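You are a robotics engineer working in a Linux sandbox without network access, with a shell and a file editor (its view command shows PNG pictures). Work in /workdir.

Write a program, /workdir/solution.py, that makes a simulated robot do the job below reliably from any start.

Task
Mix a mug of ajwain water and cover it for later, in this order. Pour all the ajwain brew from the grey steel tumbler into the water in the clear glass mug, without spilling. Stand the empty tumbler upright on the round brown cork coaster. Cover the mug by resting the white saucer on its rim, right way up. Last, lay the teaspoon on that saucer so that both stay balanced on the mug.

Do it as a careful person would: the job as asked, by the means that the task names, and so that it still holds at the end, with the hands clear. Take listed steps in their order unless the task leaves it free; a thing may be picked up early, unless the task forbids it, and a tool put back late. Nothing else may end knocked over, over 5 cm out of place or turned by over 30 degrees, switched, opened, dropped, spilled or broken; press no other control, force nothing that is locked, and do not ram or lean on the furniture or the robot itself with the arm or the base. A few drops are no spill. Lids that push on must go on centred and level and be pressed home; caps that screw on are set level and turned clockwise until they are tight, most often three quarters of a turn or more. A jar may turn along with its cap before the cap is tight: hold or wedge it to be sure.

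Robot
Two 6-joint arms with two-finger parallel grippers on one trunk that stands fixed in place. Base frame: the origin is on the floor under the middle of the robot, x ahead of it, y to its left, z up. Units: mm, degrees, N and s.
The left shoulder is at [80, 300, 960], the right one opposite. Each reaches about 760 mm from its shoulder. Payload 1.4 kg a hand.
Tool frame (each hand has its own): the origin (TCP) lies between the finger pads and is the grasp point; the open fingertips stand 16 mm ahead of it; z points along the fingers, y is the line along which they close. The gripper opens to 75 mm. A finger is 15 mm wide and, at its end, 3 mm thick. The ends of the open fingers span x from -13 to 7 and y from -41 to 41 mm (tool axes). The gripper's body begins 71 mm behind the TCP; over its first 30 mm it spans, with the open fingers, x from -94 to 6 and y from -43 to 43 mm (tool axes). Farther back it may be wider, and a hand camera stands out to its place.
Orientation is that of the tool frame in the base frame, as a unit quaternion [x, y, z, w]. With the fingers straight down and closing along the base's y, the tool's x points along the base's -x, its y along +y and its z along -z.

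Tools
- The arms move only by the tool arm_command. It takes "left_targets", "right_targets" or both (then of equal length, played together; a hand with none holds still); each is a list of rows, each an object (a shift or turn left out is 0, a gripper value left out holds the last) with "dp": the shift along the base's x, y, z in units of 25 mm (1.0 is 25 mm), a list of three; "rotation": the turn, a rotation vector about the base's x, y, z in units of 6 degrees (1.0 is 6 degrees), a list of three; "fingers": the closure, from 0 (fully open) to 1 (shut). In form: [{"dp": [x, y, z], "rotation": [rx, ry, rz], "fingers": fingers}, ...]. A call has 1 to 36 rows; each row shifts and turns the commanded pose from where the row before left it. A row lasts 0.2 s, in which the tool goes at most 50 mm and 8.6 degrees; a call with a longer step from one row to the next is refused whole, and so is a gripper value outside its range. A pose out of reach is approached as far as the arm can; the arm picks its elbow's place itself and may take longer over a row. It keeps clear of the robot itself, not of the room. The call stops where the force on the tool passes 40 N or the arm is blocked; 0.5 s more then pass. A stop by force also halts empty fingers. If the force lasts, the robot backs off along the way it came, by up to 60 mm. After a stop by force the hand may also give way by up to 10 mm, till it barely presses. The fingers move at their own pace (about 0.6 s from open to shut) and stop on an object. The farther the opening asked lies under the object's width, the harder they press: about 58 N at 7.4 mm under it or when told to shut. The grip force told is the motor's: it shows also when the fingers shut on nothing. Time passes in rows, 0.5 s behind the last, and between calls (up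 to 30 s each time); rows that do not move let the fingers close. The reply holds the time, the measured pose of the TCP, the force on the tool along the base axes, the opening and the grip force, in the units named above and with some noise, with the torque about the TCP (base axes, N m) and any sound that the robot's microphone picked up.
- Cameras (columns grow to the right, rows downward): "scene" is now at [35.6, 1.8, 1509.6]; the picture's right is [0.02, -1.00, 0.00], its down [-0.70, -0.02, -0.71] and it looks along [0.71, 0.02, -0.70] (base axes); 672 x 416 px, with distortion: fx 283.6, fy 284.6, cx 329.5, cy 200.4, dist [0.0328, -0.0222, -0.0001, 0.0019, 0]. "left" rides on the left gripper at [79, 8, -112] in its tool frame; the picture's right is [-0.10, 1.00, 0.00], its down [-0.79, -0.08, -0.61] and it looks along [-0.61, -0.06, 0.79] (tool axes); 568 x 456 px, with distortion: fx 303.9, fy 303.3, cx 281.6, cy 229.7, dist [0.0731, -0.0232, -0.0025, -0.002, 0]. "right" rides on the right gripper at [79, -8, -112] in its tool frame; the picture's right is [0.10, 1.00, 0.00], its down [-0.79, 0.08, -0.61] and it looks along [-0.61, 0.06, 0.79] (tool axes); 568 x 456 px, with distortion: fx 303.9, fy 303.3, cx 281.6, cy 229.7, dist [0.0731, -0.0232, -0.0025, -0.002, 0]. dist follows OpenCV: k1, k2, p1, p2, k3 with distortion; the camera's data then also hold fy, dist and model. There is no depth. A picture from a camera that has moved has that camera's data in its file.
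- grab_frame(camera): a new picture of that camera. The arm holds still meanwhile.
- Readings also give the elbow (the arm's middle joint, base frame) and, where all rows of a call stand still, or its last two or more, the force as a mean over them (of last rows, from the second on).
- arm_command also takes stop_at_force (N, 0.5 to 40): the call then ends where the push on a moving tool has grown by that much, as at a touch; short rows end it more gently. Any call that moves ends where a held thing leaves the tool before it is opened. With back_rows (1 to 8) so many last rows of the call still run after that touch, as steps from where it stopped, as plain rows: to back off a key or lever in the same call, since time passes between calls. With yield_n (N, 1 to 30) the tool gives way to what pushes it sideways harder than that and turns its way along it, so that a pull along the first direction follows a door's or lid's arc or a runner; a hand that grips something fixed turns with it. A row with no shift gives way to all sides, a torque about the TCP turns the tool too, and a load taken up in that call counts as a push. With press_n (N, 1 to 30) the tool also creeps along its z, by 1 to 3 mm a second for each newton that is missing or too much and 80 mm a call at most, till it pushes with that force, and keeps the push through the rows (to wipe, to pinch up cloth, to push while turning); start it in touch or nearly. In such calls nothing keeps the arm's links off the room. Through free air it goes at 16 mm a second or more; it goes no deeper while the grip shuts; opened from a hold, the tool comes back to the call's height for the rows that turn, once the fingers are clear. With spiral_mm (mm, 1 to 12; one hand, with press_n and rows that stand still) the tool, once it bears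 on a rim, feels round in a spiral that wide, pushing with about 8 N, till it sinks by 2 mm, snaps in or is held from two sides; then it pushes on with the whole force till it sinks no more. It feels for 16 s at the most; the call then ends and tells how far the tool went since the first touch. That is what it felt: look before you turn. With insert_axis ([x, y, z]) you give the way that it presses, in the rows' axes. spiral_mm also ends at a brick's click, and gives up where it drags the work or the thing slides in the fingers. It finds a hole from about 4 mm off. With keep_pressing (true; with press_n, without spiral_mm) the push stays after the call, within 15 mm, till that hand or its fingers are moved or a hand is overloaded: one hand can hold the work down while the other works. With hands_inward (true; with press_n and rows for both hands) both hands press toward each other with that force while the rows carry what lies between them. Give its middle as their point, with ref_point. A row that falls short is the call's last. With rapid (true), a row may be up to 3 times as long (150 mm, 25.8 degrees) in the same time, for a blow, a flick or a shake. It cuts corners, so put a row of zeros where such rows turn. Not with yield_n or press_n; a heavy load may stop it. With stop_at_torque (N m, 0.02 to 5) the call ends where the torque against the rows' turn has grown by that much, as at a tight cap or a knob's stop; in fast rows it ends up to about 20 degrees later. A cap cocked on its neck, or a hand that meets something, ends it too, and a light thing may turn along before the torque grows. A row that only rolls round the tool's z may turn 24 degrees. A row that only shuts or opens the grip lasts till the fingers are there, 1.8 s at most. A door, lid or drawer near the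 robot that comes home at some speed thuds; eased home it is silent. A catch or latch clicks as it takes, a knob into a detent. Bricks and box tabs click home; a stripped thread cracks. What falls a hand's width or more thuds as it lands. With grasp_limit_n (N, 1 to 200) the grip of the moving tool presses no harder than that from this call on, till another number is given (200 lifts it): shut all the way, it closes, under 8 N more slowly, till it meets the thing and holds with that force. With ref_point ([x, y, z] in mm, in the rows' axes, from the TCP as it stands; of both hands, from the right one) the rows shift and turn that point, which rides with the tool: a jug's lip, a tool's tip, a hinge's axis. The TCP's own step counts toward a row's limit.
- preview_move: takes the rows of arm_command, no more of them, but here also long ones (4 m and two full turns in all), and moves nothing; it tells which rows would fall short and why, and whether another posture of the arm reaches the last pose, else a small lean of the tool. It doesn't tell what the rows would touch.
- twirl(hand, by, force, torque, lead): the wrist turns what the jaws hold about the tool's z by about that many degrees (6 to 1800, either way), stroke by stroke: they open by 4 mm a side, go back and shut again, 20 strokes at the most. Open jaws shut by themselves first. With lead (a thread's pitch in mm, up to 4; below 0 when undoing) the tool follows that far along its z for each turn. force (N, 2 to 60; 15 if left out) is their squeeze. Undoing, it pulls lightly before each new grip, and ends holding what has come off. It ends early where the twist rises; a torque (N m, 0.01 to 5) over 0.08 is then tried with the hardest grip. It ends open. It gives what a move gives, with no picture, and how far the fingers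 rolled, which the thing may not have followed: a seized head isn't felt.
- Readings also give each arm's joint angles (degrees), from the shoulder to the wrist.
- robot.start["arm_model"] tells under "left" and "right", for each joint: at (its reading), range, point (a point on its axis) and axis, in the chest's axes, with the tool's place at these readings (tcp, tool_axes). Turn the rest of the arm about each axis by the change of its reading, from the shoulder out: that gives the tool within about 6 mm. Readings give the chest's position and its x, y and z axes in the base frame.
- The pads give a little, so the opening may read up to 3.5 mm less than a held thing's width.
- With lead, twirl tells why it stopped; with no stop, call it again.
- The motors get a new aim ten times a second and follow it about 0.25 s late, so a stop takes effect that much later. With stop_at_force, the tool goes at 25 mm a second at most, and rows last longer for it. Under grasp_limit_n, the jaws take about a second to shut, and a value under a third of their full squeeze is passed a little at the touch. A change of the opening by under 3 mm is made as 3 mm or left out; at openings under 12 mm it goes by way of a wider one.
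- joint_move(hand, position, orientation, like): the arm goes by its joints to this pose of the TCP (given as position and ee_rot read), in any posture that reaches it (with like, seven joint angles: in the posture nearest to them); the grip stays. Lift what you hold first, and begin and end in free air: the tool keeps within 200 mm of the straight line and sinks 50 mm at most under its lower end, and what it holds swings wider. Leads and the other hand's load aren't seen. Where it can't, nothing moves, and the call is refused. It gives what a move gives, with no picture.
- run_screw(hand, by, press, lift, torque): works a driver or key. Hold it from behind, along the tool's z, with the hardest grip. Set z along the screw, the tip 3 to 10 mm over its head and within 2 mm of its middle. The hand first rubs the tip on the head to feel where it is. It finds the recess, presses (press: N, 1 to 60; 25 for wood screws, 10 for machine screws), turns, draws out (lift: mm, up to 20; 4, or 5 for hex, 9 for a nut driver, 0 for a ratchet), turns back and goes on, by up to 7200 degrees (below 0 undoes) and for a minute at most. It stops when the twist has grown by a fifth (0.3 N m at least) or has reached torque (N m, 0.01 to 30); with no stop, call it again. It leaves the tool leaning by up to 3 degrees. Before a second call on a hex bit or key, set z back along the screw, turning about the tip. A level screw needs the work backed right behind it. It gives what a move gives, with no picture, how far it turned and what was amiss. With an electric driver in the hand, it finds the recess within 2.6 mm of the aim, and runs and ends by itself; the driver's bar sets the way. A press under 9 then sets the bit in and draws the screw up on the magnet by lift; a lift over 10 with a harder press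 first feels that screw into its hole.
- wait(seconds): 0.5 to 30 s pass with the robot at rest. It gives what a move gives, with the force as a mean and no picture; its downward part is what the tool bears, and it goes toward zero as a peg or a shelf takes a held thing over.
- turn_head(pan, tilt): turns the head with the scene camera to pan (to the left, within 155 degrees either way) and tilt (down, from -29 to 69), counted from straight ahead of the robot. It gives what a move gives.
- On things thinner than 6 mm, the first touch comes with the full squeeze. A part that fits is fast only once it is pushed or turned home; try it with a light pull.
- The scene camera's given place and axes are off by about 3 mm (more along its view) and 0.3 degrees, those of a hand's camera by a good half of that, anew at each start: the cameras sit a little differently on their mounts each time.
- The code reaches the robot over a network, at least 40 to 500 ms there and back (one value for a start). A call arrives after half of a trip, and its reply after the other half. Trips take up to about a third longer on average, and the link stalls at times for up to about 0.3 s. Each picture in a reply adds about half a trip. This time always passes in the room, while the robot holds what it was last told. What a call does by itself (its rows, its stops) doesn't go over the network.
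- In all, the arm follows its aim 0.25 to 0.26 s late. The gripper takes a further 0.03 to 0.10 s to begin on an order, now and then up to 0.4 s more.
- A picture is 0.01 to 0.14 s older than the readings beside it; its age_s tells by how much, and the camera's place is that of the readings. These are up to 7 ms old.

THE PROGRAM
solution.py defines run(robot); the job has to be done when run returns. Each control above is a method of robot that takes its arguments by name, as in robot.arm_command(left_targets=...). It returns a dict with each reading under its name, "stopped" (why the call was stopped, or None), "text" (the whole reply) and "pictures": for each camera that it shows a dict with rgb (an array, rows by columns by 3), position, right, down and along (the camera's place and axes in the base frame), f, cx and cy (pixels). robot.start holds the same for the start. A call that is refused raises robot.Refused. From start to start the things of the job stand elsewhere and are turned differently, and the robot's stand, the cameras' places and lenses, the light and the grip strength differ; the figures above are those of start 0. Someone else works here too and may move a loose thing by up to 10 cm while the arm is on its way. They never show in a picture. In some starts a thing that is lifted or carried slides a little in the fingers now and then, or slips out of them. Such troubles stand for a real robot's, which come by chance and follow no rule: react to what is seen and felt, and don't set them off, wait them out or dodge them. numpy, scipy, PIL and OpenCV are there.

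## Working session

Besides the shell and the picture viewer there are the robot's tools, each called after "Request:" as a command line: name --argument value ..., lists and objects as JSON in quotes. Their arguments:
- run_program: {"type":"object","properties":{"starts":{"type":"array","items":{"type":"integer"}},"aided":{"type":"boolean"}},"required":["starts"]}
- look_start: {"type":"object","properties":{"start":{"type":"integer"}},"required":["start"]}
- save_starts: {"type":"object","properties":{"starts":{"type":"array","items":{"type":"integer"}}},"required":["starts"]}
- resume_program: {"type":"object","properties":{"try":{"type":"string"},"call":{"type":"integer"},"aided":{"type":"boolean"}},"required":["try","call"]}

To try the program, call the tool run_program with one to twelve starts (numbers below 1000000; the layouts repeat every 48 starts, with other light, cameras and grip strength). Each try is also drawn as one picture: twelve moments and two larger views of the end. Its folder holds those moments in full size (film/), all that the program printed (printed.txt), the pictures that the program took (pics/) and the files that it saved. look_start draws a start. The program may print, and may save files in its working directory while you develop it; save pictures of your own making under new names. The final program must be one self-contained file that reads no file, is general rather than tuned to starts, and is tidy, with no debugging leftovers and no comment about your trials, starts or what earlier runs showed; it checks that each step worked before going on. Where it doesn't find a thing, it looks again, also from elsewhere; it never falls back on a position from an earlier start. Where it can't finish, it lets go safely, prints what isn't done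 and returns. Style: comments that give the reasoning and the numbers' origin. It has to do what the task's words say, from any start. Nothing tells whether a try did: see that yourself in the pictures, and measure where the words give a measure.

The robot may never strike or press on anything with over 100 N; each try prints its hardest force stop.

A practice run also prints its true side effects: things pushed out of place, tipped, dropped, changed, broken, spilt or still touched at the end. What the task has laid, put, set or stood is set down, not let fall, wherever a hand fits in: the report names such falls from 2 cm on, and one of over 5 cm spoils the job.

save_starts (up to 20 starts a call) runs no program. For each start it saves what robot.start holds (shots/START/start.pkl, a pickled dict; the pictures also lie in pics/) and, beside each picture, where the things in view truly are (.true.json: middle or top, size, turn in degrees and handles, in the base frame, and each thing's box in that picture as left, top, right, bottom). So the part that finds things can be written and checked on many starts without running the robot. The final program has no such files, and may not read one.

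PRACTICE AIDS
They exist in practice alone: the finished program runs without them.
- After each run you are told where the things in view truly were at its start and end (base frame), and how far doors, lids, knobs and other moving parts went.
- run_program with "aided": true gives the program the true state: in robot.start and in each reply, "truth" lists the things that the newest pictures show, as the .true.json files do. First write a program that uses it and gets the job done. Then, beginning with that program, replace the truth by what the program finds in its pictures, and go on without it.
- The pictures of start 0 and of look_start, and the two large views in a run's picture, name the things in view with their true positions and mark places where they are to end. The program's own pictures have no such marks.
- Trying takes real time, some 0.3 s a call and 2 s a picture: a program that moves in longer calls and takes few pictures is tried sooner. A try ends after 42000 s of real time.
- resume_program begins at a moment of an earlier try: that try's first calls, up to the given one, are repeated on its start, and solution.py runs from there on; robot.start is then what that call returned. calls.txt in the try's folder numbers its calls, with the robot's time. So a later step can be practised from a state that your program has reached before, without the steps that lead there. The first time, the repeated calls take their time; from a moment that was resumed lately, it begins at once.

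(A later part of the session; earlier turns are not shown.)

```bash
cd /workdir; cat src/p3.py
```

```text
# ---------------------------------------------------------------- moving an arm

def mesh(*counts):
    """Weights that turn the eight corners of a block into a lattice of points through it."""
    weights = np.ones((1, 1))
    for count in counts:
        share = np.linspace(0, 1, count)
        weights = np.kron(weights, np.column_stack([1 - share, share]))
    return weights


def between(first, last, count):
    """Poses on the straight way from one to another, turning evenly."""
    step = step_of(inverse(first) @ last)
    return first @ nudge(np.linspace(0, 1, count)[:, None] * step)


def strides(poses):
    """The length of each step of a path; a degree counts as 4 mm."""
    steps = step_of(inverse(poses[:-1]) @ poses[1:])
    return np.maximum(length(steps[:, :3]), 4 * length(steps[:, 3:]))


class Arm:
    """Moves one arm to true poses: past its joints' errors and friction, and clear of the things."""

    STICTION = np.array([0.25, 0.7, 0.75, 0.65, 0.3, 0.3])     # how far a joint's aim must lead it
    SOFTNESS = np.array([0.72, 0.72, 0.72, 5.7, 5.7, 5.7])     # degrees that a joint gives per N m
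    LATTICE = mesh(4, 4, 3)

    def __init__(self, robot, world, hand):
        self.robot, self.world, self.hand = robot, world, hand
        self.chain = world.chain[hand]
        self.command = None                          # rows are steps from this pose
        self.bearing = np.zeros(6)                   # the part of its lead that holds up the load
        self.headroom = -2.0                         # the least gap to the worktop; the hand's blocks are a little large
        self.sync()

    @property
    def posture(self):
        return self.world.posture[self.hand]

    @property
    def pose(self):
        return self.world.tool(self.hand)

    @property
    def opening(self):
        return self.world.opening[self.hand]

    @property
    def held(self):
        return next((name for name, holder in self.world.holder.items() if holder == self.hand), None)

    def heading(self, pose):
        """The direction from the shoulder to a pose."""
        return bearing(place(pose) - self.chain.base)

    def solve(self, poses):
        return self.chain.true_posture(poses, self.world.part(self.hand), self.world.load[self.hand])

    def poses(self, postures):
        return self.chain.true_pose(postures, self.world.part(self.hand), self.world.load[self.hand])

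    def droop(self, posture):
        """How far the held thing's weight pulls the joints from their aim."""
        if not self.held:
            return np.zeros(6)
        frames = np.array(self.chain.frames(posture))
        middle = place(frames[6] @ self.world.grip(self.held) @ shift(0, 0, 0.4 * HEIGHT[self.held]))
        axes = frames[range(6), :3, [2, 1, 1, 1, 2, 0]]
        torques = np.cross(middle - place(frames[:6]), [0, 0, -self.world.load[self.hand] / 1000])
        return self.SOFTNESS * (torques * axes).sum(1)

    def lead(self):
        """How far the joints' aim lies beyond them, other than for the load."""
        return self.chain.solve(self.command)[0] - self.posture - self.bearing

    def sync(self):
        """A move on the spot, which makes the robot agree on the commanded pose."""
        self.command = self.chain.frames(self.posture + self.bearing)[-1]
        with contextlib.suppress(self.robot.Refused):
            self.world.read(self.robot.joint_move(
                hand=self.hand, position=place(self.command).tolist(), like=self.world.joints[self.hand],
                orientation=Rotation.from_matrix(self.command[:3, :3]).as_quat().tolist()))

    def send(self, rows, **options):
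        reply = self.robot.arm_command(**{self.hand + "_targets": rows}, **options)
        self.world.read(reply)
        if reply["stopped"]:                         # the rest of the rows was not played
            self.command, self.bearing = read_pose(reply, self.hand), np.zeros(6)
        name = self.held
        if name and (self.opening < LEAST_WIDTH[name] or "left the tool" in (reply["stopped"] or "")):
            self.world.release(name)
            raise Trouble(f"the {name} slipped out of the fingers")
        if reply["stopped"]:
            raise Trouble(f"the {self.hand} arm was stopped ({reply['stopped']})")

    def fingers(self, opening, **options):
        self.send([{"fingers": 1 - opening / OPEN}] * 2, **options)

    def follow(self, path, pace):
        """Runs along postures at up to pace mm a row, easing in and out. A joint sticks until its aim
        leads it by a certain angle, so that lead is added in the direction in which it is to go."""
        path = np.vstack([self.posture, np.clip(path, self.chain.low, self.chain.high)])
        along = np.r_[0, np.cumsum(strides(self.chain.frames(path)[-1]) + 1e-6)]
        calls = int(along[-1] / (20 * pace)) + 1
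        for start, end in itertools.pairwise(np.linspace(0, along[-1], calls + 1)):
            count = int(1.6 * (end - start) / pace) + 2
            stations = start + (end - start) * (1 - np.cos(np.linspace(0, np.pi, count + 1))) / 2
            postures = np.column_stack([np.interp(stations, along, joint) for joint in path.T])
            lead = self.lead()
            low, high = np.minimum(lead, -self.STICTION), np.maximum(lead, self.STICTION)
            rows = []
            for before, posture in itertools.pairwise(postures):
                lead = np.clip(lead + 4 * self.STICTION * (posture - before), low, high)   # reversed over half a degree
                self.bearing = -self.droop(posture)
                command = self.chain.frames(posture + lead + self.bearing)[-1]
                rotation = step_of(command @ inverse(self.command))[3:]
                rows.append({"dp": ((place(command) - place(self.command)) / 25).tolist(),
                             "rotation": (rotation / 6).tolist()})
                self.command = command
            self.send(rows + [{"dp": [0, 0, 0]}])

    def line(self, pose, pace=8):
        self.follow(self.solve(between(self.pose, pose, 12))[0][1:], pace)

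    def settle(self, pose, within):
        """Works off what friction has left of the way to a pose, as far as the joints' limits allow."""
        goal = np.clip(self.solve(pose)[0], self.chain.low, self.chain.high)
        for _ in range(5):
            if strides(self.poses(np.stack([self.posture, goal])))[0] < within:
                break
            self.follow(goal, 8)

    # ------------------------------------------------------------ keeping clear

    def other_arm(self):
        """Points that fill the other arm and what it holds, ready for asking distances."""
        world, hand = self.world, "right" if self.hand == "left" else "left"
        points = [(mesh(6, 4, 4) @ world.body(hand, world.posture[hand], world.opening[hand])).reshape(-1, 3)]
        points += [carry(world.pose(name), hull(name)) for name in world.anchor if world.holder[name] == hand]
        return KDTree(np.vstack(points))

    def gaps(self, postures, other_arm=None, opening=None, grip=None, skip=()):
        """For each posture, how far the arm with what it holds is from the worktop (first), from where
        the mug's handle may be (second), and from each thing and the other arm."""
        world = self.world
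        corners = world.body(self.hand, postures, self.opening if opening is None else opening)
        points = (self.LATTICE @ corners).reshape(len(postures), -1, 3)
        name, in_hand = grip or (self.held, self.held and world.grip(self.held))
        if name:
            points = np.concatenate([points, carry(self.poses(postures) @ in_hand, hull(name))], 1)
        far = np.full(points.shape[:2], 100.0)
        gaps = [np.where(points[..., 0] > 280, points[..., 2] - COUNTER, far),     # the worktop begins farther out
                world.gap("mug", points, [(0, 70, 0, 78)]) if "mug" in world.anchor else far,
                other_arm.query(points[:, ::5], distance_upper_bound=150)[0] - 50 if other_arm else far]
        gaps += [world.gap(other, points) for other in world.anchor if other not in (name, *skip)]
        return np.stack([gap.min(1) for gap in gaps], 1)

    def travel(self, pose, pace=30):
        """Goes to a pose, if need be by way of points above and behind both ends."""
        ends = np.stack([self.pose, pose])
        goal, slack = self.solve(pose)
        if slack < -3:
            raise Trouble(f"the {self.hand} arm does not reach that far")
        other_arm = self.other_arm()
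        end_gaps = self.gaps(np.stack([self.posture, goal]), other_arm)

        def leg(first, last, margin):
            """The postures between two poses, or None if the way is not clear."""
            count = int(strides(np.stack([first, last]))[0] / 15) + 2
            postures, slack = self.solve(between(first, last, count))
            if not self.held:                        # only what is held must stay level
                postures, slack = np.linspace(postures[0], postures[-1], count), slack[[0, -1]]
            # Close to its ends a way may be as tight as they are.
            away = length(place(self.poses(postures))[:, None] - place(ends))
            need = np.minimum(margin, (end_gaps + 0.01 * margin * away[..., None] - 2).min(1))
            return postures if slack.min() > -4 and (self.gaps(postures, other_arm) > need).all() else None

        def detour(pair):
            return strides(np.stack([ends[0], pair[0][0], pair[1][0], ends[1]])).sum()

        back, up = grid([0, 50, 110, 200], [0, 40, 90, 140, 190])
        for margin in (25, 12, 3):
            ways = []
            for end in ends:
                heading = np.radians(self.heading(end))
                vias = shift(-back * np.cos(heading), -back * np.sin(heading), up) @ end
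                ways.append([(via, postures) for via in vias if (postures := leg(end, via, margin)) is not None])
            for (first, out), (last, back_in) in sorted(itertools.product(*ways), key=detour):
                across = leg(first, last, margin)
                if across is not None:
                    self.follow(np.vstack([out, across, back_in[::-1]]), pace)
                    if np.abs(self.lead()).max() > 2.5 and not self.held:    # more than friction: the robot has
                        self.sync()                                          # given up its aim at some obstacle
                    return
        raise Trouble(f"no free way for the {self.hand} arm")

    def best(self, poses, cost, room=30, extra=None, **how):
        """The cheapest of many sequences of poses that the arm can follow clear of the things: its cost
        (infinite if there is none) and index. Too little room, or a joint near its limit, adds to the cost."""
        postures, slack = self.solve(poses)
        slack = slack.min(1)
        cost = np.where(slack > 0.3, cost + 2 * np.maximum(10 - slack, 0) + 0.1 * np.maximum(40 - slack, 0), np.inf)
        winner, lowest = None, np.inf
        for index in np.argsort(cost):
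            if cost[index] >= lowest:
                break
            gaps = self.gaps(postures[index], **how)
            total = cost[index] + 3 * max(room - gaps[:, 1:].min(), 0) + (extra(poses[index]) if extra else 0)
            if gaps[:, 0].min() > self.headroom and gaps[:, 2:].min() > 0.15 * room and total < lowest:
                winner, lowest = index, total
        return lowest, winner
```

```bash
cd /workdir; sed -n 1,270p src/p4.py
```

```text
# ---------------------------------------------------------------- how things are held and moved

WEIGHT = {"tumbler": 1.4, "saucer": 1.7, "teaspoon": 0.2}
EMPTY_TUMBLER = 0.8
SQUEEZE = {"tumbler": 40, "saucer": 50, "teaspoon": 40}
JAWS = {"tumbler": OPEN, "saucer": 22, "teaspoon": 30}       # opening on the way in and out
LEAST_WIDTH = {"tumbler": 50, "saucer": 0.6, "teaspoon": 0.6}
MOST_WIDTH = {"tumbler": 73.5, "saucer": 10, "teaspoon": 14}
# To where the fingers withdraw, and from where they come in, in the tool frame. As far as the arm's reach
# allows, the hand comes to the teaspoon steeper than it grips, so that its camera looks down on it.
WITHDRAW = {"tumbler": shift(8, 0, -62), "saucer": shift(0, 0, -45), "teaspoon": shift(-25, 0, -40)}
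APPROACHES = {name: pose[None] for name, pose in WITHDRAW.items()}
APPROACHES["teaspoon"] = shift([-30, -20, -5], 0, [-35, -55, -65]) @ turn("y", np.array([22.0, 12, 0]))
# How far a thing may shift and swivel in the fingers, along and about the tool's axes.
IN_HAND = {"tumbler": [3, 1, 3, 1.5, 4, 1.5], "saucer": [3, 1.5, 3, 5, 3, 2], "teaspoon": [0] * 6}
RELAY = 50                                                   # the cost of setting a thing down for a new grip
CENTRED = {"tumbler": 35, "saucer": 8, "teaspoon": 110}     # how far each may sit from its base's middle
TRIES, ATTEMPTS = 8, 4


def grips(name):
    """Ways to hold a thing: the tool's poses in the thing's frame, each with how poor it is."""
    if name == "tumbler":
        # From the side, the fingertips past its axis and the fingers' upper edges under its lip. A flatter hand
        # reaches farther, but must grip higher to keep its camera off the worktop, and the lip then keeps it
        # from going in as deep. The last grip, by the lip alone, leaves room to lean the foot outward.
        beyond, height, pitch = np.array([[7.0, 9, 10, 12, 12], [40, 49, 58, 72, 72], [28, 25, 22, 24, 16]])
        return zip(shift(-beyond, 0, height) @ aim(0, pitch), [0, 25, 55, 100, 130])
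    if name == "saucer":
        # By the rim, along its slope, the lower fingertip just over the worktop.
        return zip(shift(-73, 0, 20) @ aim(0, 28, np.array([90.0, -90])), [0, 0])
    # By the edges of the handle, from behind or from over the bowl, the fingertips on the worktop. Toward
    # the bowl the handle stands higher, and so lies deeper between the pads.
    x, heading, pitch = grid([-45, -25, -5, 10], [0, 180], [39, 50, 70])
    tips = 16 * np.sin(np.radians(pitch)) + 7 * np.cos(np.radians(pitch))
    return zip(shift(x, 0, tips) @ turn("z", heading) @ shift(-6) @ aim(0, pitch),
               np.interp(x, [-45, -25, -5, 10], [35, 10, 0, 5]) + np.abs(pitch - 50) / 5)


def at(pose):
    """The upright pose at the same place."""
    return shift(*place(pose))


def leaning(name, poses, degrees):
    """Poses in which a thing stands on the edge of its foot, tipped toward its x or back."""
    foot = {"tumbler": 26, "saucer": 40, "teaspoon": 60}[name]
    return shift(0, 0, foot * np.abs(np.sin(np.radians(degrees)))) @ poses @ turn("y", degrees)


TILTS = np.array([0.0, 13, 25, 35, 45, 53, 60, 68, 75, 83, 90, 98, 106])


def pouring(height):
    """The tumbler's poses over the mug, as it tips toward x about its lip. The lip sinks and comes in
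    as the wall below it swings clear; it stays short of the middle, as the stream runs forward."""
    inward = np.interp(TILTS, [0, 25, 45, 53, 75], [-85, -58, -28, -19, -12])
    over = np.interp(TILTS, [45, 60, 75], [20, 8, 0])
    return shift(inward, 0, 90 + height + over) @ turn("y", TILTS) @ shift(-37, 0, -93)


class Job:
    def __init__(self, robot):
        self.robot, self.world = robot, World(robot.start)
        self.arms = {hand: Arm(robot, self.world, hand) for hand in SIDES}
        self.weight, self.hidden, self.plain_water, self.pours = dict(WEIGHT), set(), {}, 0

    # ------------------------------------------------------------ looking

    def picture(self, camera):
        return self.world.develop(camera, self.robot.grab_frame(camera=camera)["pictures"][camera])

    def look(self, camera, sought=(), anywhere=False):
        """Takes a picture and follows every known thing in it; tells which were seen. It searches for the
        sought things, and in the wide view of the head for all that are not where they were."""
        world, picture = self.world, self.picture(camera)
        seen = {name: world.check(picture, name) for name in DRUMS if name in world.anchor}
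        for name in DRUMS:
            missed = name in sought and not seen.get(name) or camera == "scene" and seen.get(name) == 0
            if missed and not world.holder.get(name):
                seen[name] = world.find(picture, name, anywhere)
        return seen

    def park(self, *arms):
        """Takes empty hands out of the way and out of the head's view."""
        for arm in arms or self.arms.values():
            home = shift(220, 480 * SIDES[arm.hand], 1050) @ aim(48 * SIDES[arm.hand], 75)
            if not arm.held and length(place(arm.pose) - place(home)) > 40:
                arm.travel(home)

    def other(self, arm):
        return next(other for other in self.arms.values() if other is not arm)

    def search(self, *names):
        """Finds things anywhere: with the head, turned several ways, and then with the hand cameras."""
        missing = list(names)

        def done(camera, anywhere=True):
            seen = self.look(camera, missing, anywhere)
            missing[:] = [name for name in missing if not seen[name]]
            return not missing

        self.park()
        if done("scene", anywhere=False):
            return
        for pan, tilt in ((0, 48), (22, 44), (-22, 44), (0, 62)):
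            self.robot.turn_head(pan=pan, tilt=tilt)
            if done("scene"):
                break
        self.robot.turn_head(pan=0, tilt=48)
        for arm in self.arms.values():
            for (out, pitch), heading in itertools.product(((300, 75), (420, 65)), (-10, -45, 15)):
                if missing and not arm.held:         # from high enough to pass over whatever is not yet found
                    arm.travel(shift(*arm.chain.base) @ turn("z", heading * SIDES[arm.hand])
                               @ shift(out, 0, 110) @ aim(0, pitch))
                    done(arm.hand)
            self.park(arm)
        if missing:
            raise Trouble("cannot find the " + " and the ".join(missing))

    def in_place(self, name, arm):
        """Looks for a thing that the arm is about to work on. Tells whether it still is where it was."""
        before = place(self.world.pose(name))
        seen = [self.look(camera, [name])[name] for camera in ("scene", arm.hand)]
        if not any(seen):                            # the arm is in the way: the other hand takes a look
            helper = self.other(arm)
            for pitch in (40, 65):
                if not any(seen) and self.view(helper, name, pitch, distance=220):
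                    seen.append(self.look(helper.hand, [name])[name])
            self.park(helper)
        if not any(seen) and name in self.hidden:    # it was there all the same when last hidden like this
            self.hidden.remove(name)
            return True
        if not any(seen):
            arm.travel(shift(*arm.chain.base) @ turn("z", 25 * SIDES[arm.hand]) @ shift(330, 0, 130)
                       @ turn("z", -arm.heading(arm.pose)) @ inverse(at(arm.pose)) @ arm.pose, 20)
            self.search(name)
        still = length(place(self.world.pose(name)) - before) < (18 if name == "teaspoon" else 8)
        if still and not any(seen):
            self.hidden.add(name)
        return still and any(seen)

    def view(self, arm, name, pitch, roll=0, distance=130):
        """Points the fingers, and so the hand camera, at a thing from some way off, if there is room."""
        world = self.world
        target = at(world.pose(name)) @ shift(0, 0, HEIGHT[name])
        swing, steeper, less, farther = grid([-45, -30, -15, 0, 15, 30, 45], [-25, -15, -8, 0, 10, 20],
                                             [0, 0.5] if roll else [0], [0, 40, 80, 130, 200, 280])
        poses = target @ aim(arm.heading(target) + swing, pitch + steeper, roll * (1 - less))
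        poses = poses @ shift(0, 0, -distance - farther)
        cost = np.abs(swing) / 2 + np.abs(steeper) + 60 * less + farther / 5
        cost[place(poses)[:, 2] < COUNTER + 70] = np.inf
        points, other_arm = carry(world.pose(name), hull(name)[::3]), arm.other_arm()

        def hidden(pose):
            sight = np.linspace(points, place(pose[0] @ world.seat[arm.hand]), 20)[1:]
            blocked = other_arm.query(sight, distance_upper_bound=30)[0] < 20
            for other in set(world.anchor) - {name}:
                blocked |= world.gap(other, sight) < -2
            return 200 * blocked.any(0).mean()

        index = arm.best(poses[:, None], cost, room=60, extra=hidden, other_arm=other_arm)[1]
        if index is not None:
            arm.travel(poses[index])
        return index is not None

    def survey(self):
        """Finds the things; some views of them in different postures then tell each arm's errors."""
        for arm in self.arms.values():               # a hand may begin below the worktop's edge
            if place(arm.pose)[2] < 1000:
                arm.line(shift(0, 0, 1030 - place(arm.pose)[2]) @ arm.pose, 25)
        self.robot.turn_head(pan=0, tilt=48)
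        self.search(*DRUMS)
        for arm in self.arms.values():
            far_first = sorted(("saucer", "coaster", "tumbler", "mug"),
                               key=lambda name: -length(place(self.world.pose(name)) - arm.chain.base))
            for name, pitch, roll in zip(far_first, (35, 45, 45, 60), (0, 70, -70, 0)):
                if self.view(arm, name, pitch, roll) and not self.look(arm.hand)[name]:
                    self.look("scene")
            self.park(arm)
            self.look("scene")

    # ------------------------------------------------------------ goals
    # A set of goals is a function of the arm. It gives many sequences of the thing's poses, the cost of
    # each, and how they are to be tested for room.

    def over_mug(self, arm):
        mug = at(self.world.pose("mug"))
        swing, spin, sense, height, short, veer = grid(np.arange(-60, 61, 10), [50, 65, 80, 90, 100], [1, -1],
                                                       [16, 26, 40], [0, 4, 8, 12], [0, 25])
        toward = swing - sense * spin
        # Tipping turns a pitched hand's heading; veering against that keeps it pointing away from the shoulder.
        headings = toward[:, None] - (sense * veer)[:, None] * np.sin(np.radians(TILTS))
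        # Until the brew nears the lip, the tumbler may stay farther short of the mug.
        shorts = short[:, None] * np.interp(TILTS, [25, 53], [3.5, 1])
        poses = mug @ turn("z", arm.heading(mug)) @ shift(-shorts) @ turn("z", headings)
        poses = poses @ pouring(height[:, None]) @ turn("z", sense * spin)[:, None]
        poses = np.concatenate([poses[:, :1] @ shift(-80), poses], 1)      # from here its camera sees the mug
        cost = height - 16 + np.abs(swing) / 6 + np.abs(spin - 80) / 3 + short ** 2 / 4 + veer / 10
        cost += 25 * np.maximum(-np.cos(np.radians(toward + arm.heading(mug))), 0)     # tipping toward the robot
        cost += 12 * (sense == SIDES[arm.hand])      # from its own side the arm hides less
        return poses, cost, dict(room=12, opening=66)

    def on_coaster(self, arm):
        coaster = at(self.world.pose("coaster"))
        swing, short, tip = grid(np.arange(-60, 61, 4), np.arange(0, 31, 3), np.arange(-12, 13, 2))
        down = coaster @ turn("z", arm.heading(coaster)) @ shift(-short, 0, 6) @ turn("z", swing)
        down = leaning("tumbler", down, tip)
        cost = np.abs(swing) / 6 + short * (1.5 + short / 4) + np.abs(tip) + tip ** 2 / 8
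        way = [shift(0, 0, 20) @ down @ shift(-60), shift(0, 0, 10) @ down @ shift(-30), down]
        return np.stack(way, 1), cost, dict(room=20, opening=OPEN, skip=["coaster"])

    def on_mug(self, arm):
        mug = at(self.world.pose("mug"))
        swing = np.arange(-90.0, 91, 5)
        down = mug @ turn("z", arm.heading(mug) + swing) @ shift(0, 0, 89)
        return np.stack([down @ shift(-10, 0, 25), down], 1), np.abs(swing) / 6, dict(room=6, opening=10, skip=["mug", "teaspoon"])

    def on_saucer(self, arm):
        saucer = at(self.world.pose("saucer"))
        yaw, short, along, tip = grid(np.arange(0, 360, 10), [0, 8, 16], [0, -10, -20, -32, -44],
                                      [-12, -8, -4, 0, 4, 8, 14])
        heading = turn("z", arm.heading(saucer))
        down = heading @ shift(-short) @ turn("z", yaw) @ shift(along) @ turn("y", tip)
        # Down until handle or bowl meets the dish. The other end then has a little way to fall.
        x = np.arange(-72, 70, 4)
        underside = carry(down, place(shift(x, 0, np.interp(x, [-72, -45, 5, 48, 70], [1, 3, 11, 0, 6]))))
        over = underside[..., 2] - np.interp(length(underside[..., :2]), *DISH)
        fall = over[:, x > 25].min(1) - over.min(1) + (over[:, x < 0].min(1) - over.min(1)) / 2
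        cost = short / 2 + np.abs(along + 10) / 3 + (length(place(down)) / 4) ** 2 + 1.5 * fall
        down = saucer @ shift(0, 0, 4.5 - over.min(1)) @ down       # just short of it: a push would tip the saucer
        start = saucer @ heading @ shift(-15, 0, 22) @ inverse(saucer @ heading) @ down
        return np.stack([start, down], 1), cost, dict(room=10, opening=20, skip=["saucer", "mug"])

    def aside(self, name, taker=None, grip=None):
        """Goals on the worktop between the arms, from where the taker can pick the thing with that grip."""
        x, y, yaw, tip = grid([500, 530, 560], np.arange(-210, 211, 30), np.arange(0, 360, 15), [0, 6, 12, 18, 23])
        down = shift(x, y, COUNTER) @ turn("z", yaw)
        cost = (x - 500) / 10 + np.abs(y) / 15 + 4 * tip
        if taker:
            alike = 5 if name == "teaspoon" else 120 # a round thing is the same whichever way it is turned
            cost += np.repeat([self.plan_pick(taker, name, grip, pose)[0] for pose in down[::alike]], alike)
        down = leaning(name, down, tip)
        return lambda arm: (np.stack([shift(0, 0, 25) @ down, down], 1), cost, dict(room=40, opening=JAWS[name]))

    # ------------------------------------------------------------ planning

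    def plan_pick(self, arm, name, grip, pose):
        """The cost of taking a thing from a pose with this grip, and the tool's best way in."""
        if name == "teaspoon":                       # the closing fingers turn it their way
            swing = np.arange(-30.0, 31, 10)
            tools = at(pose) @ turn("z", bearing(pose[:3, 0])) @ at(grip) @ turn("z", swing) @ inverse(at(grip)) @ grip
            cost = np.abs(swing) * 1.5
        else:
            swing = np.arange(-90.0, 91, 5)
            tools, cost = pose @ turn("z", arm.heading(pose) - bearing(pose[:3, 0]) + swing) @ grip, np.abs(swing) / 6
        ways = np.vstack([np.stack([tools @ approach, tools], 1) for approach in APPROACHES[name]])
        cost = np.concatenate([cost + 12 * rank for rank in range(len(APPROACHES[name]))])
        cost, index = arm.best(ways, cost, opening=JAWS[name], skip=[name])
        return cost, None if index is None else ways[index]

    def plan_goal(self, arm, name, grip, goals):
        """The cost of the best of the goals with this grip, and that goal."""
        poses, costs, how = goals(arm)
        cost, index = arm.best(poses @ grip, costs, grip=(name, inverse(grip)), **how)
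        return cost, None if index is None else poses[index]

    def plan_held(self, arm, goals):
```

```bash
cd /workdir; sed -n 270,520p src/p4.py
```

```text
    def plan_held(self, arm, goals):
        cost, goal = self.plan_goal(arm, arm.held, inverse(self.world.grip(arm.held)), goals)
        return cost, arm, goal

    def holds(self, name, goals):
        """Each arm and grip with the cost of taking the thing to the goals with it, the best first."""
        options = [(poor + self.plan_goal(arm, name, grip, goals)[0], arm, grip)
                   for arm in self.arms.values() for grip, poor in grips(name)]
        return sorted(options, key=lambda option: option[0])

    def choose(self, name, holds, later=None):
        """The best of these holds when the cost of getting it, and of a later goal, is counted in."""
        best = np.inf, None, None
        for cost, arm, grip in holds:
            if cost < best[0]:
                cost += self.plan_pick(arm, name, grip, self.world.pose(name))[0]
                if later:
                    cost += min(self.plan_goal(arm, name, grip, later)[0], RELAY)
                if cost < best[0]:
                    best = cost, arm, grip
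        return best

    def fetch(self, name, goals, later=None):
        """Gets a thing into a hand that can take it to the goals, if need be by setting it down for a
        new grip. Gives that arm and the best goal."""
        for _ in range(TRIES):
            holder = self.arms.get(self.world.holder[name])
            if holder:
                cost, arm, way = self.plan_held(holder, goals)
                print("fetch", name, cost, 0, False)
                if cost < RELAY:
                    return arm, way
            holds = self.holds(name, goals)
            ideal = holds[0][0]
            if not holder:
                cost, arm, way = self.choose(name, holds, later)
            relayed = False
            if ideal + RELAY * (2 if later and not holder else 1) < cost:
                aside = self.aside(name, *holds[0][1:])
                relay = self.plan_held(holder, aside) if holder else self.choose(name, self.holds(name, aside))
                relayed = relay[0] + ideal + RELAY < cost
                if relayed:
                    cost, arm, way = relay
            print("fetch", name, cost, ideal, relayed)
            if not np.isfinite(cost):
                raise Trouble(f"neither arm can take the {name} to its place")
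            if not holder:
                self.pick(arm, name, way)
            elif not relayed:
                return arm, way
            elif self.hover(arm, way):
                self.set_down(arm, way[-1])
        raise Trouble(f"could not get hold of the {name}")

    # ------------------------------------------------------------ handling

    def pick(self, arm, name, grip):
        """Takes a thing. Gives up, with the hand clear, if it has been moved or the grip fails."""
        world = self.world
        self.park(self.other(arm))
        arm.fingers(JAWS[name])
        self.view(arm, name, 60 if name == "teaspoon" else 45, -0.6 * bearing(grip[2, :2] * [-1, 1]))
        if not self.in_place(name, arm):
            return
        way = self.plan_pick(arm, name, grip, world.pose(name))[1]
        if way is None:
            return
        relative = inverse(world.pose(name)) @ way
        arm.travel(way[0])
        if not self.in_place(name, arm):
            return
        approach, tool = world.pose(name) @ relative
        arm.settle(approach, 4)
        arm.line(tool)
        arm.settle(tool, 2)
        if name == "teaspoon":                       # makes sure that the fingertips are down on the worktop
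            arm.line(shift(0, 0, -3) @ tool)
        arm.fingers(0, grasp_limit_n=SQUEEZE[name])
        if not LEAST_WIDTH[name] < arm.opening < MOST_WIDTH[name]:
            return self.let_go(arm, name)
        world.put(name, arm.pose @ inverse(grip), IN_HAND[name], arm.hand)
        world.load[arm.hand] = self.weight[name]
        arm.line(shift(0, 0, 30) @ arm.pose)
        self.check_grip(arm)

    def check_grip(self, arm):
        """Looks how the held thing sits in the fingers now, and at whatever else is in view."""
        picture = self.picture(arm.hand)
        self.world.fit_in_hand(picture, arm.held, IN_HAND[arm.held])
        for name in DRUMS:
            if name != arm.held:
                self.world.check(picture, name)

    def tool_for(self, arm, poses):
        """Where the tool must be for the held thing to have these poses."""
        return poses @ inverse(self.world.grip(arm.held))

    def hover(self, arm, goal):
        """Carries the held thing to the start of a goal. Tells whether it has kept its seat in the fingers."""
        tool = self.tool_for(arm, goal[0])
        arm.travel(tool, 20)
        self.check_grip(arm)
        return strides(np.stack([tool, self.tool_for(arm, goal[0])]))[0] < 20

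    def bring(self, name, goals, base, later=None):
        """Carries a thing to the start of one of the goals at another thing. Gives the arm and that goal."""
        for _ in range(TRIES):
            arm, goal = self.fetch(name, goals, later)
            before = place(self.world.pose(base))
            if self.hover(arm, goal) and self.in_place(base, arm):
                return arm, shift(*place(self.world.pose(base)) - before) @ goal
        raise Trouble(f"the {name} or the {base} keeps shifting")

    def let_go(self, arm, name):
        arm.fingers(JAWS[name])
        arm.line(arm.pose @ WITHDRAW[name])

    def set_down(self, arm, pose):
        """Lowers the held thing until it rests, lets go and withdraws."""
        name, tool = arm.held, self.tool_for(arm, pose)
        arm.line(shift(0, 0, 8) @ tool)
        arm.settle(shift(0, 0, 8) @ tool, 3.5)
        arm.line(shift(0, 0, -2) @ tool, 4)
        if name == "tumbler":
            self.bottom_out(arm, tool)
        self.world.release(name)
        arm.follow(arm.posture, 4)                   # the arm stops bearing the weight
        self.let_go(arm, name)

    def bottom_out(self, arm, tool):
        """Makes sure that the tumbler is down. Let go from higher up, it would hang in the open fingers
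        by its lip. If it is not, the hand camera is likely on the worktop: the next try keeps that higher."""
        for _ in range(2):
            if place(arm.pose)[2] > place(tool)[2] + 4:
                arm.line(shift(0, 0, -2) @ tool, 4)
        if place(arm.pose)[2] > place(tool)[2] + 8:
            arm.headroom += 4
            arm.line(shift(0, 0, 25) @ tool)
            raise Trouble("the tumbler does not come down")

    def clear_hands(self):
        """After a slip or a stop: empty hands open, back out the way they point, and park."""
        for arm in self.arms.values():
            if not arm.held and place(arm.pose)[0] > 280:
                arm.fingers(max(arm.opening, JAWS["teaspoon"]))
                arm.line(shift(0, 0, 15) @ arm.pose @ shift(0, 0, -55))
        self.park()

    def give_up(self):
        """Stands whatever is still held on a free spot of the worktop, and takes the hands away."""
        for arm in self.arms.values():
            if arm.held:
                goal = self.plan_held(arm, self.aside(arm.held))[2]
                if goal is None:
                    raise Trouble(f"no free spot for the {arm.held}, which the {arm.hand} hand still holds")
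                self.hover(arm, goal)
                self.set_down(arm, goal[-1])
        self.park()

    # ------------------------------------------------------------ the steps

    def pour(self):
        """Tips the tumbler out over the mug, following it in the fingers as it goes."""
        world = self.world
        if not world.holder["tumbler"]:
            self.search("tumbler")
        arm, goal = self.bring("tumbler", self.over_mug, "mug", self.on_coaster)
        plain_water = self.plain_water.setdefault(arm.hand, world.water_colour(self.picture(arm.hand)))

        def move(poses, pace):
            arm.follow(arm.solve(self.tool_for(arm, poses))[0], pace)

        try:
            move(goal[:6], 14)
            for stretch in (goal[6:8], goal[8:11], goal[11:], goal[-1:]):
                self.check_grip(arm)
                world.load[arm.hand] = np.interp(lean(stretch[-1]), [60, 95], [self.weight["tumbler"], EMPTY_TUMBLER])
                move(stretch, 5)
            self.robot.wait(seconds=3)               # the last of it drains
            self.weight["tumbler"] = EMPTY_TUMBLER
            self.pours += lean(world.pose("tumbler")) > 97
        finally:
            if arm.held:                             # back the same way, so that drips still land in the mug
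                move(goal[lean(goal) < lean(world.pose("tumbler")) + 1][::-1], 12)
        self.check_grip(arm)
        # The brew tints the water. A tumbler that has been upended over the mug twice is empty anyway.
        tint = length(world.water_colour(self.picture(arm.hand)) - plain_water)
        if self.pours < (2 if tint < 0.04 else 1):
            raise Trouble("the brew has not been seen to go into the mug")

    def rests_on(self, name, base):
        """Looks where a thing is, with the hands out of the way. Tells whether it sits well on its base."""
        world = self.world

        def centred():
            return length((place(world.pose(name)) - place(world.pose(base)))[:2]) < CENTRED[name]

        if name == "teaspoon" and centred():
            self.search(base)
            if world.dark_share(self.picture("scene")) > 0.02:       # it covers a twentieth of the dish
                return True
        self.search(name)
        return centred() and name != "teaspoon"

    def put_on(self, name, goals, base):
        if self.world.holder[name] or not self.rests_on(name, base):
            arm, goal = self.bring(name, goals, base)
            self.set_down(arm, goal[-1])
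            if not self.rests_on(name, base):
                raise Trouble(f"the {name} does not sit well on the {base}")

    def insist(self, step):
        """Carries out a step; after trouble it clears the hands and starts that step afresh."""
        for attempts_left in reversed(range(ATTEMPTS)):
            try:
                return step()
            except (Trouble, self.robot.Refused) as trouble:
                print("trouble:", trouble)
                self.clear_hands()
                if not attempts_left:
                    raise


def run(robot):
    job = Job(robot)
    placing = [("stand the tumbler on the coaster", lambda: job.put_on("tumbler", job.on_coaster, "coaster")),
               ("cover the mug with the saucer", lambda: job.put_on("saucer", job.on_mug, "mug")),
               ("lay the teaspoon on the saucer", lambda: job.put_on("teaspoon", job.on_saucer, "saucer"))]
    steps = [("find the things", job.survey), ("pour the brew into the mug", job.pour)]
    steps += 2 * placing                             # the second round checks that it all still holds
    try:
        while steps:
            job.insist(steps[0][1])
            steps.pop(0)
        print("Done.")
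    except (Trouble, robot.Refused) as trouble:
        print(f"Cannot go on: {trouble}. Not done:", "; ".join(dict(steps)))
        try:
            job.give_up()
        except (Trouble, robot.Refused) as trouble:
            print(f"The hands are not clear: {trouble}.")
```

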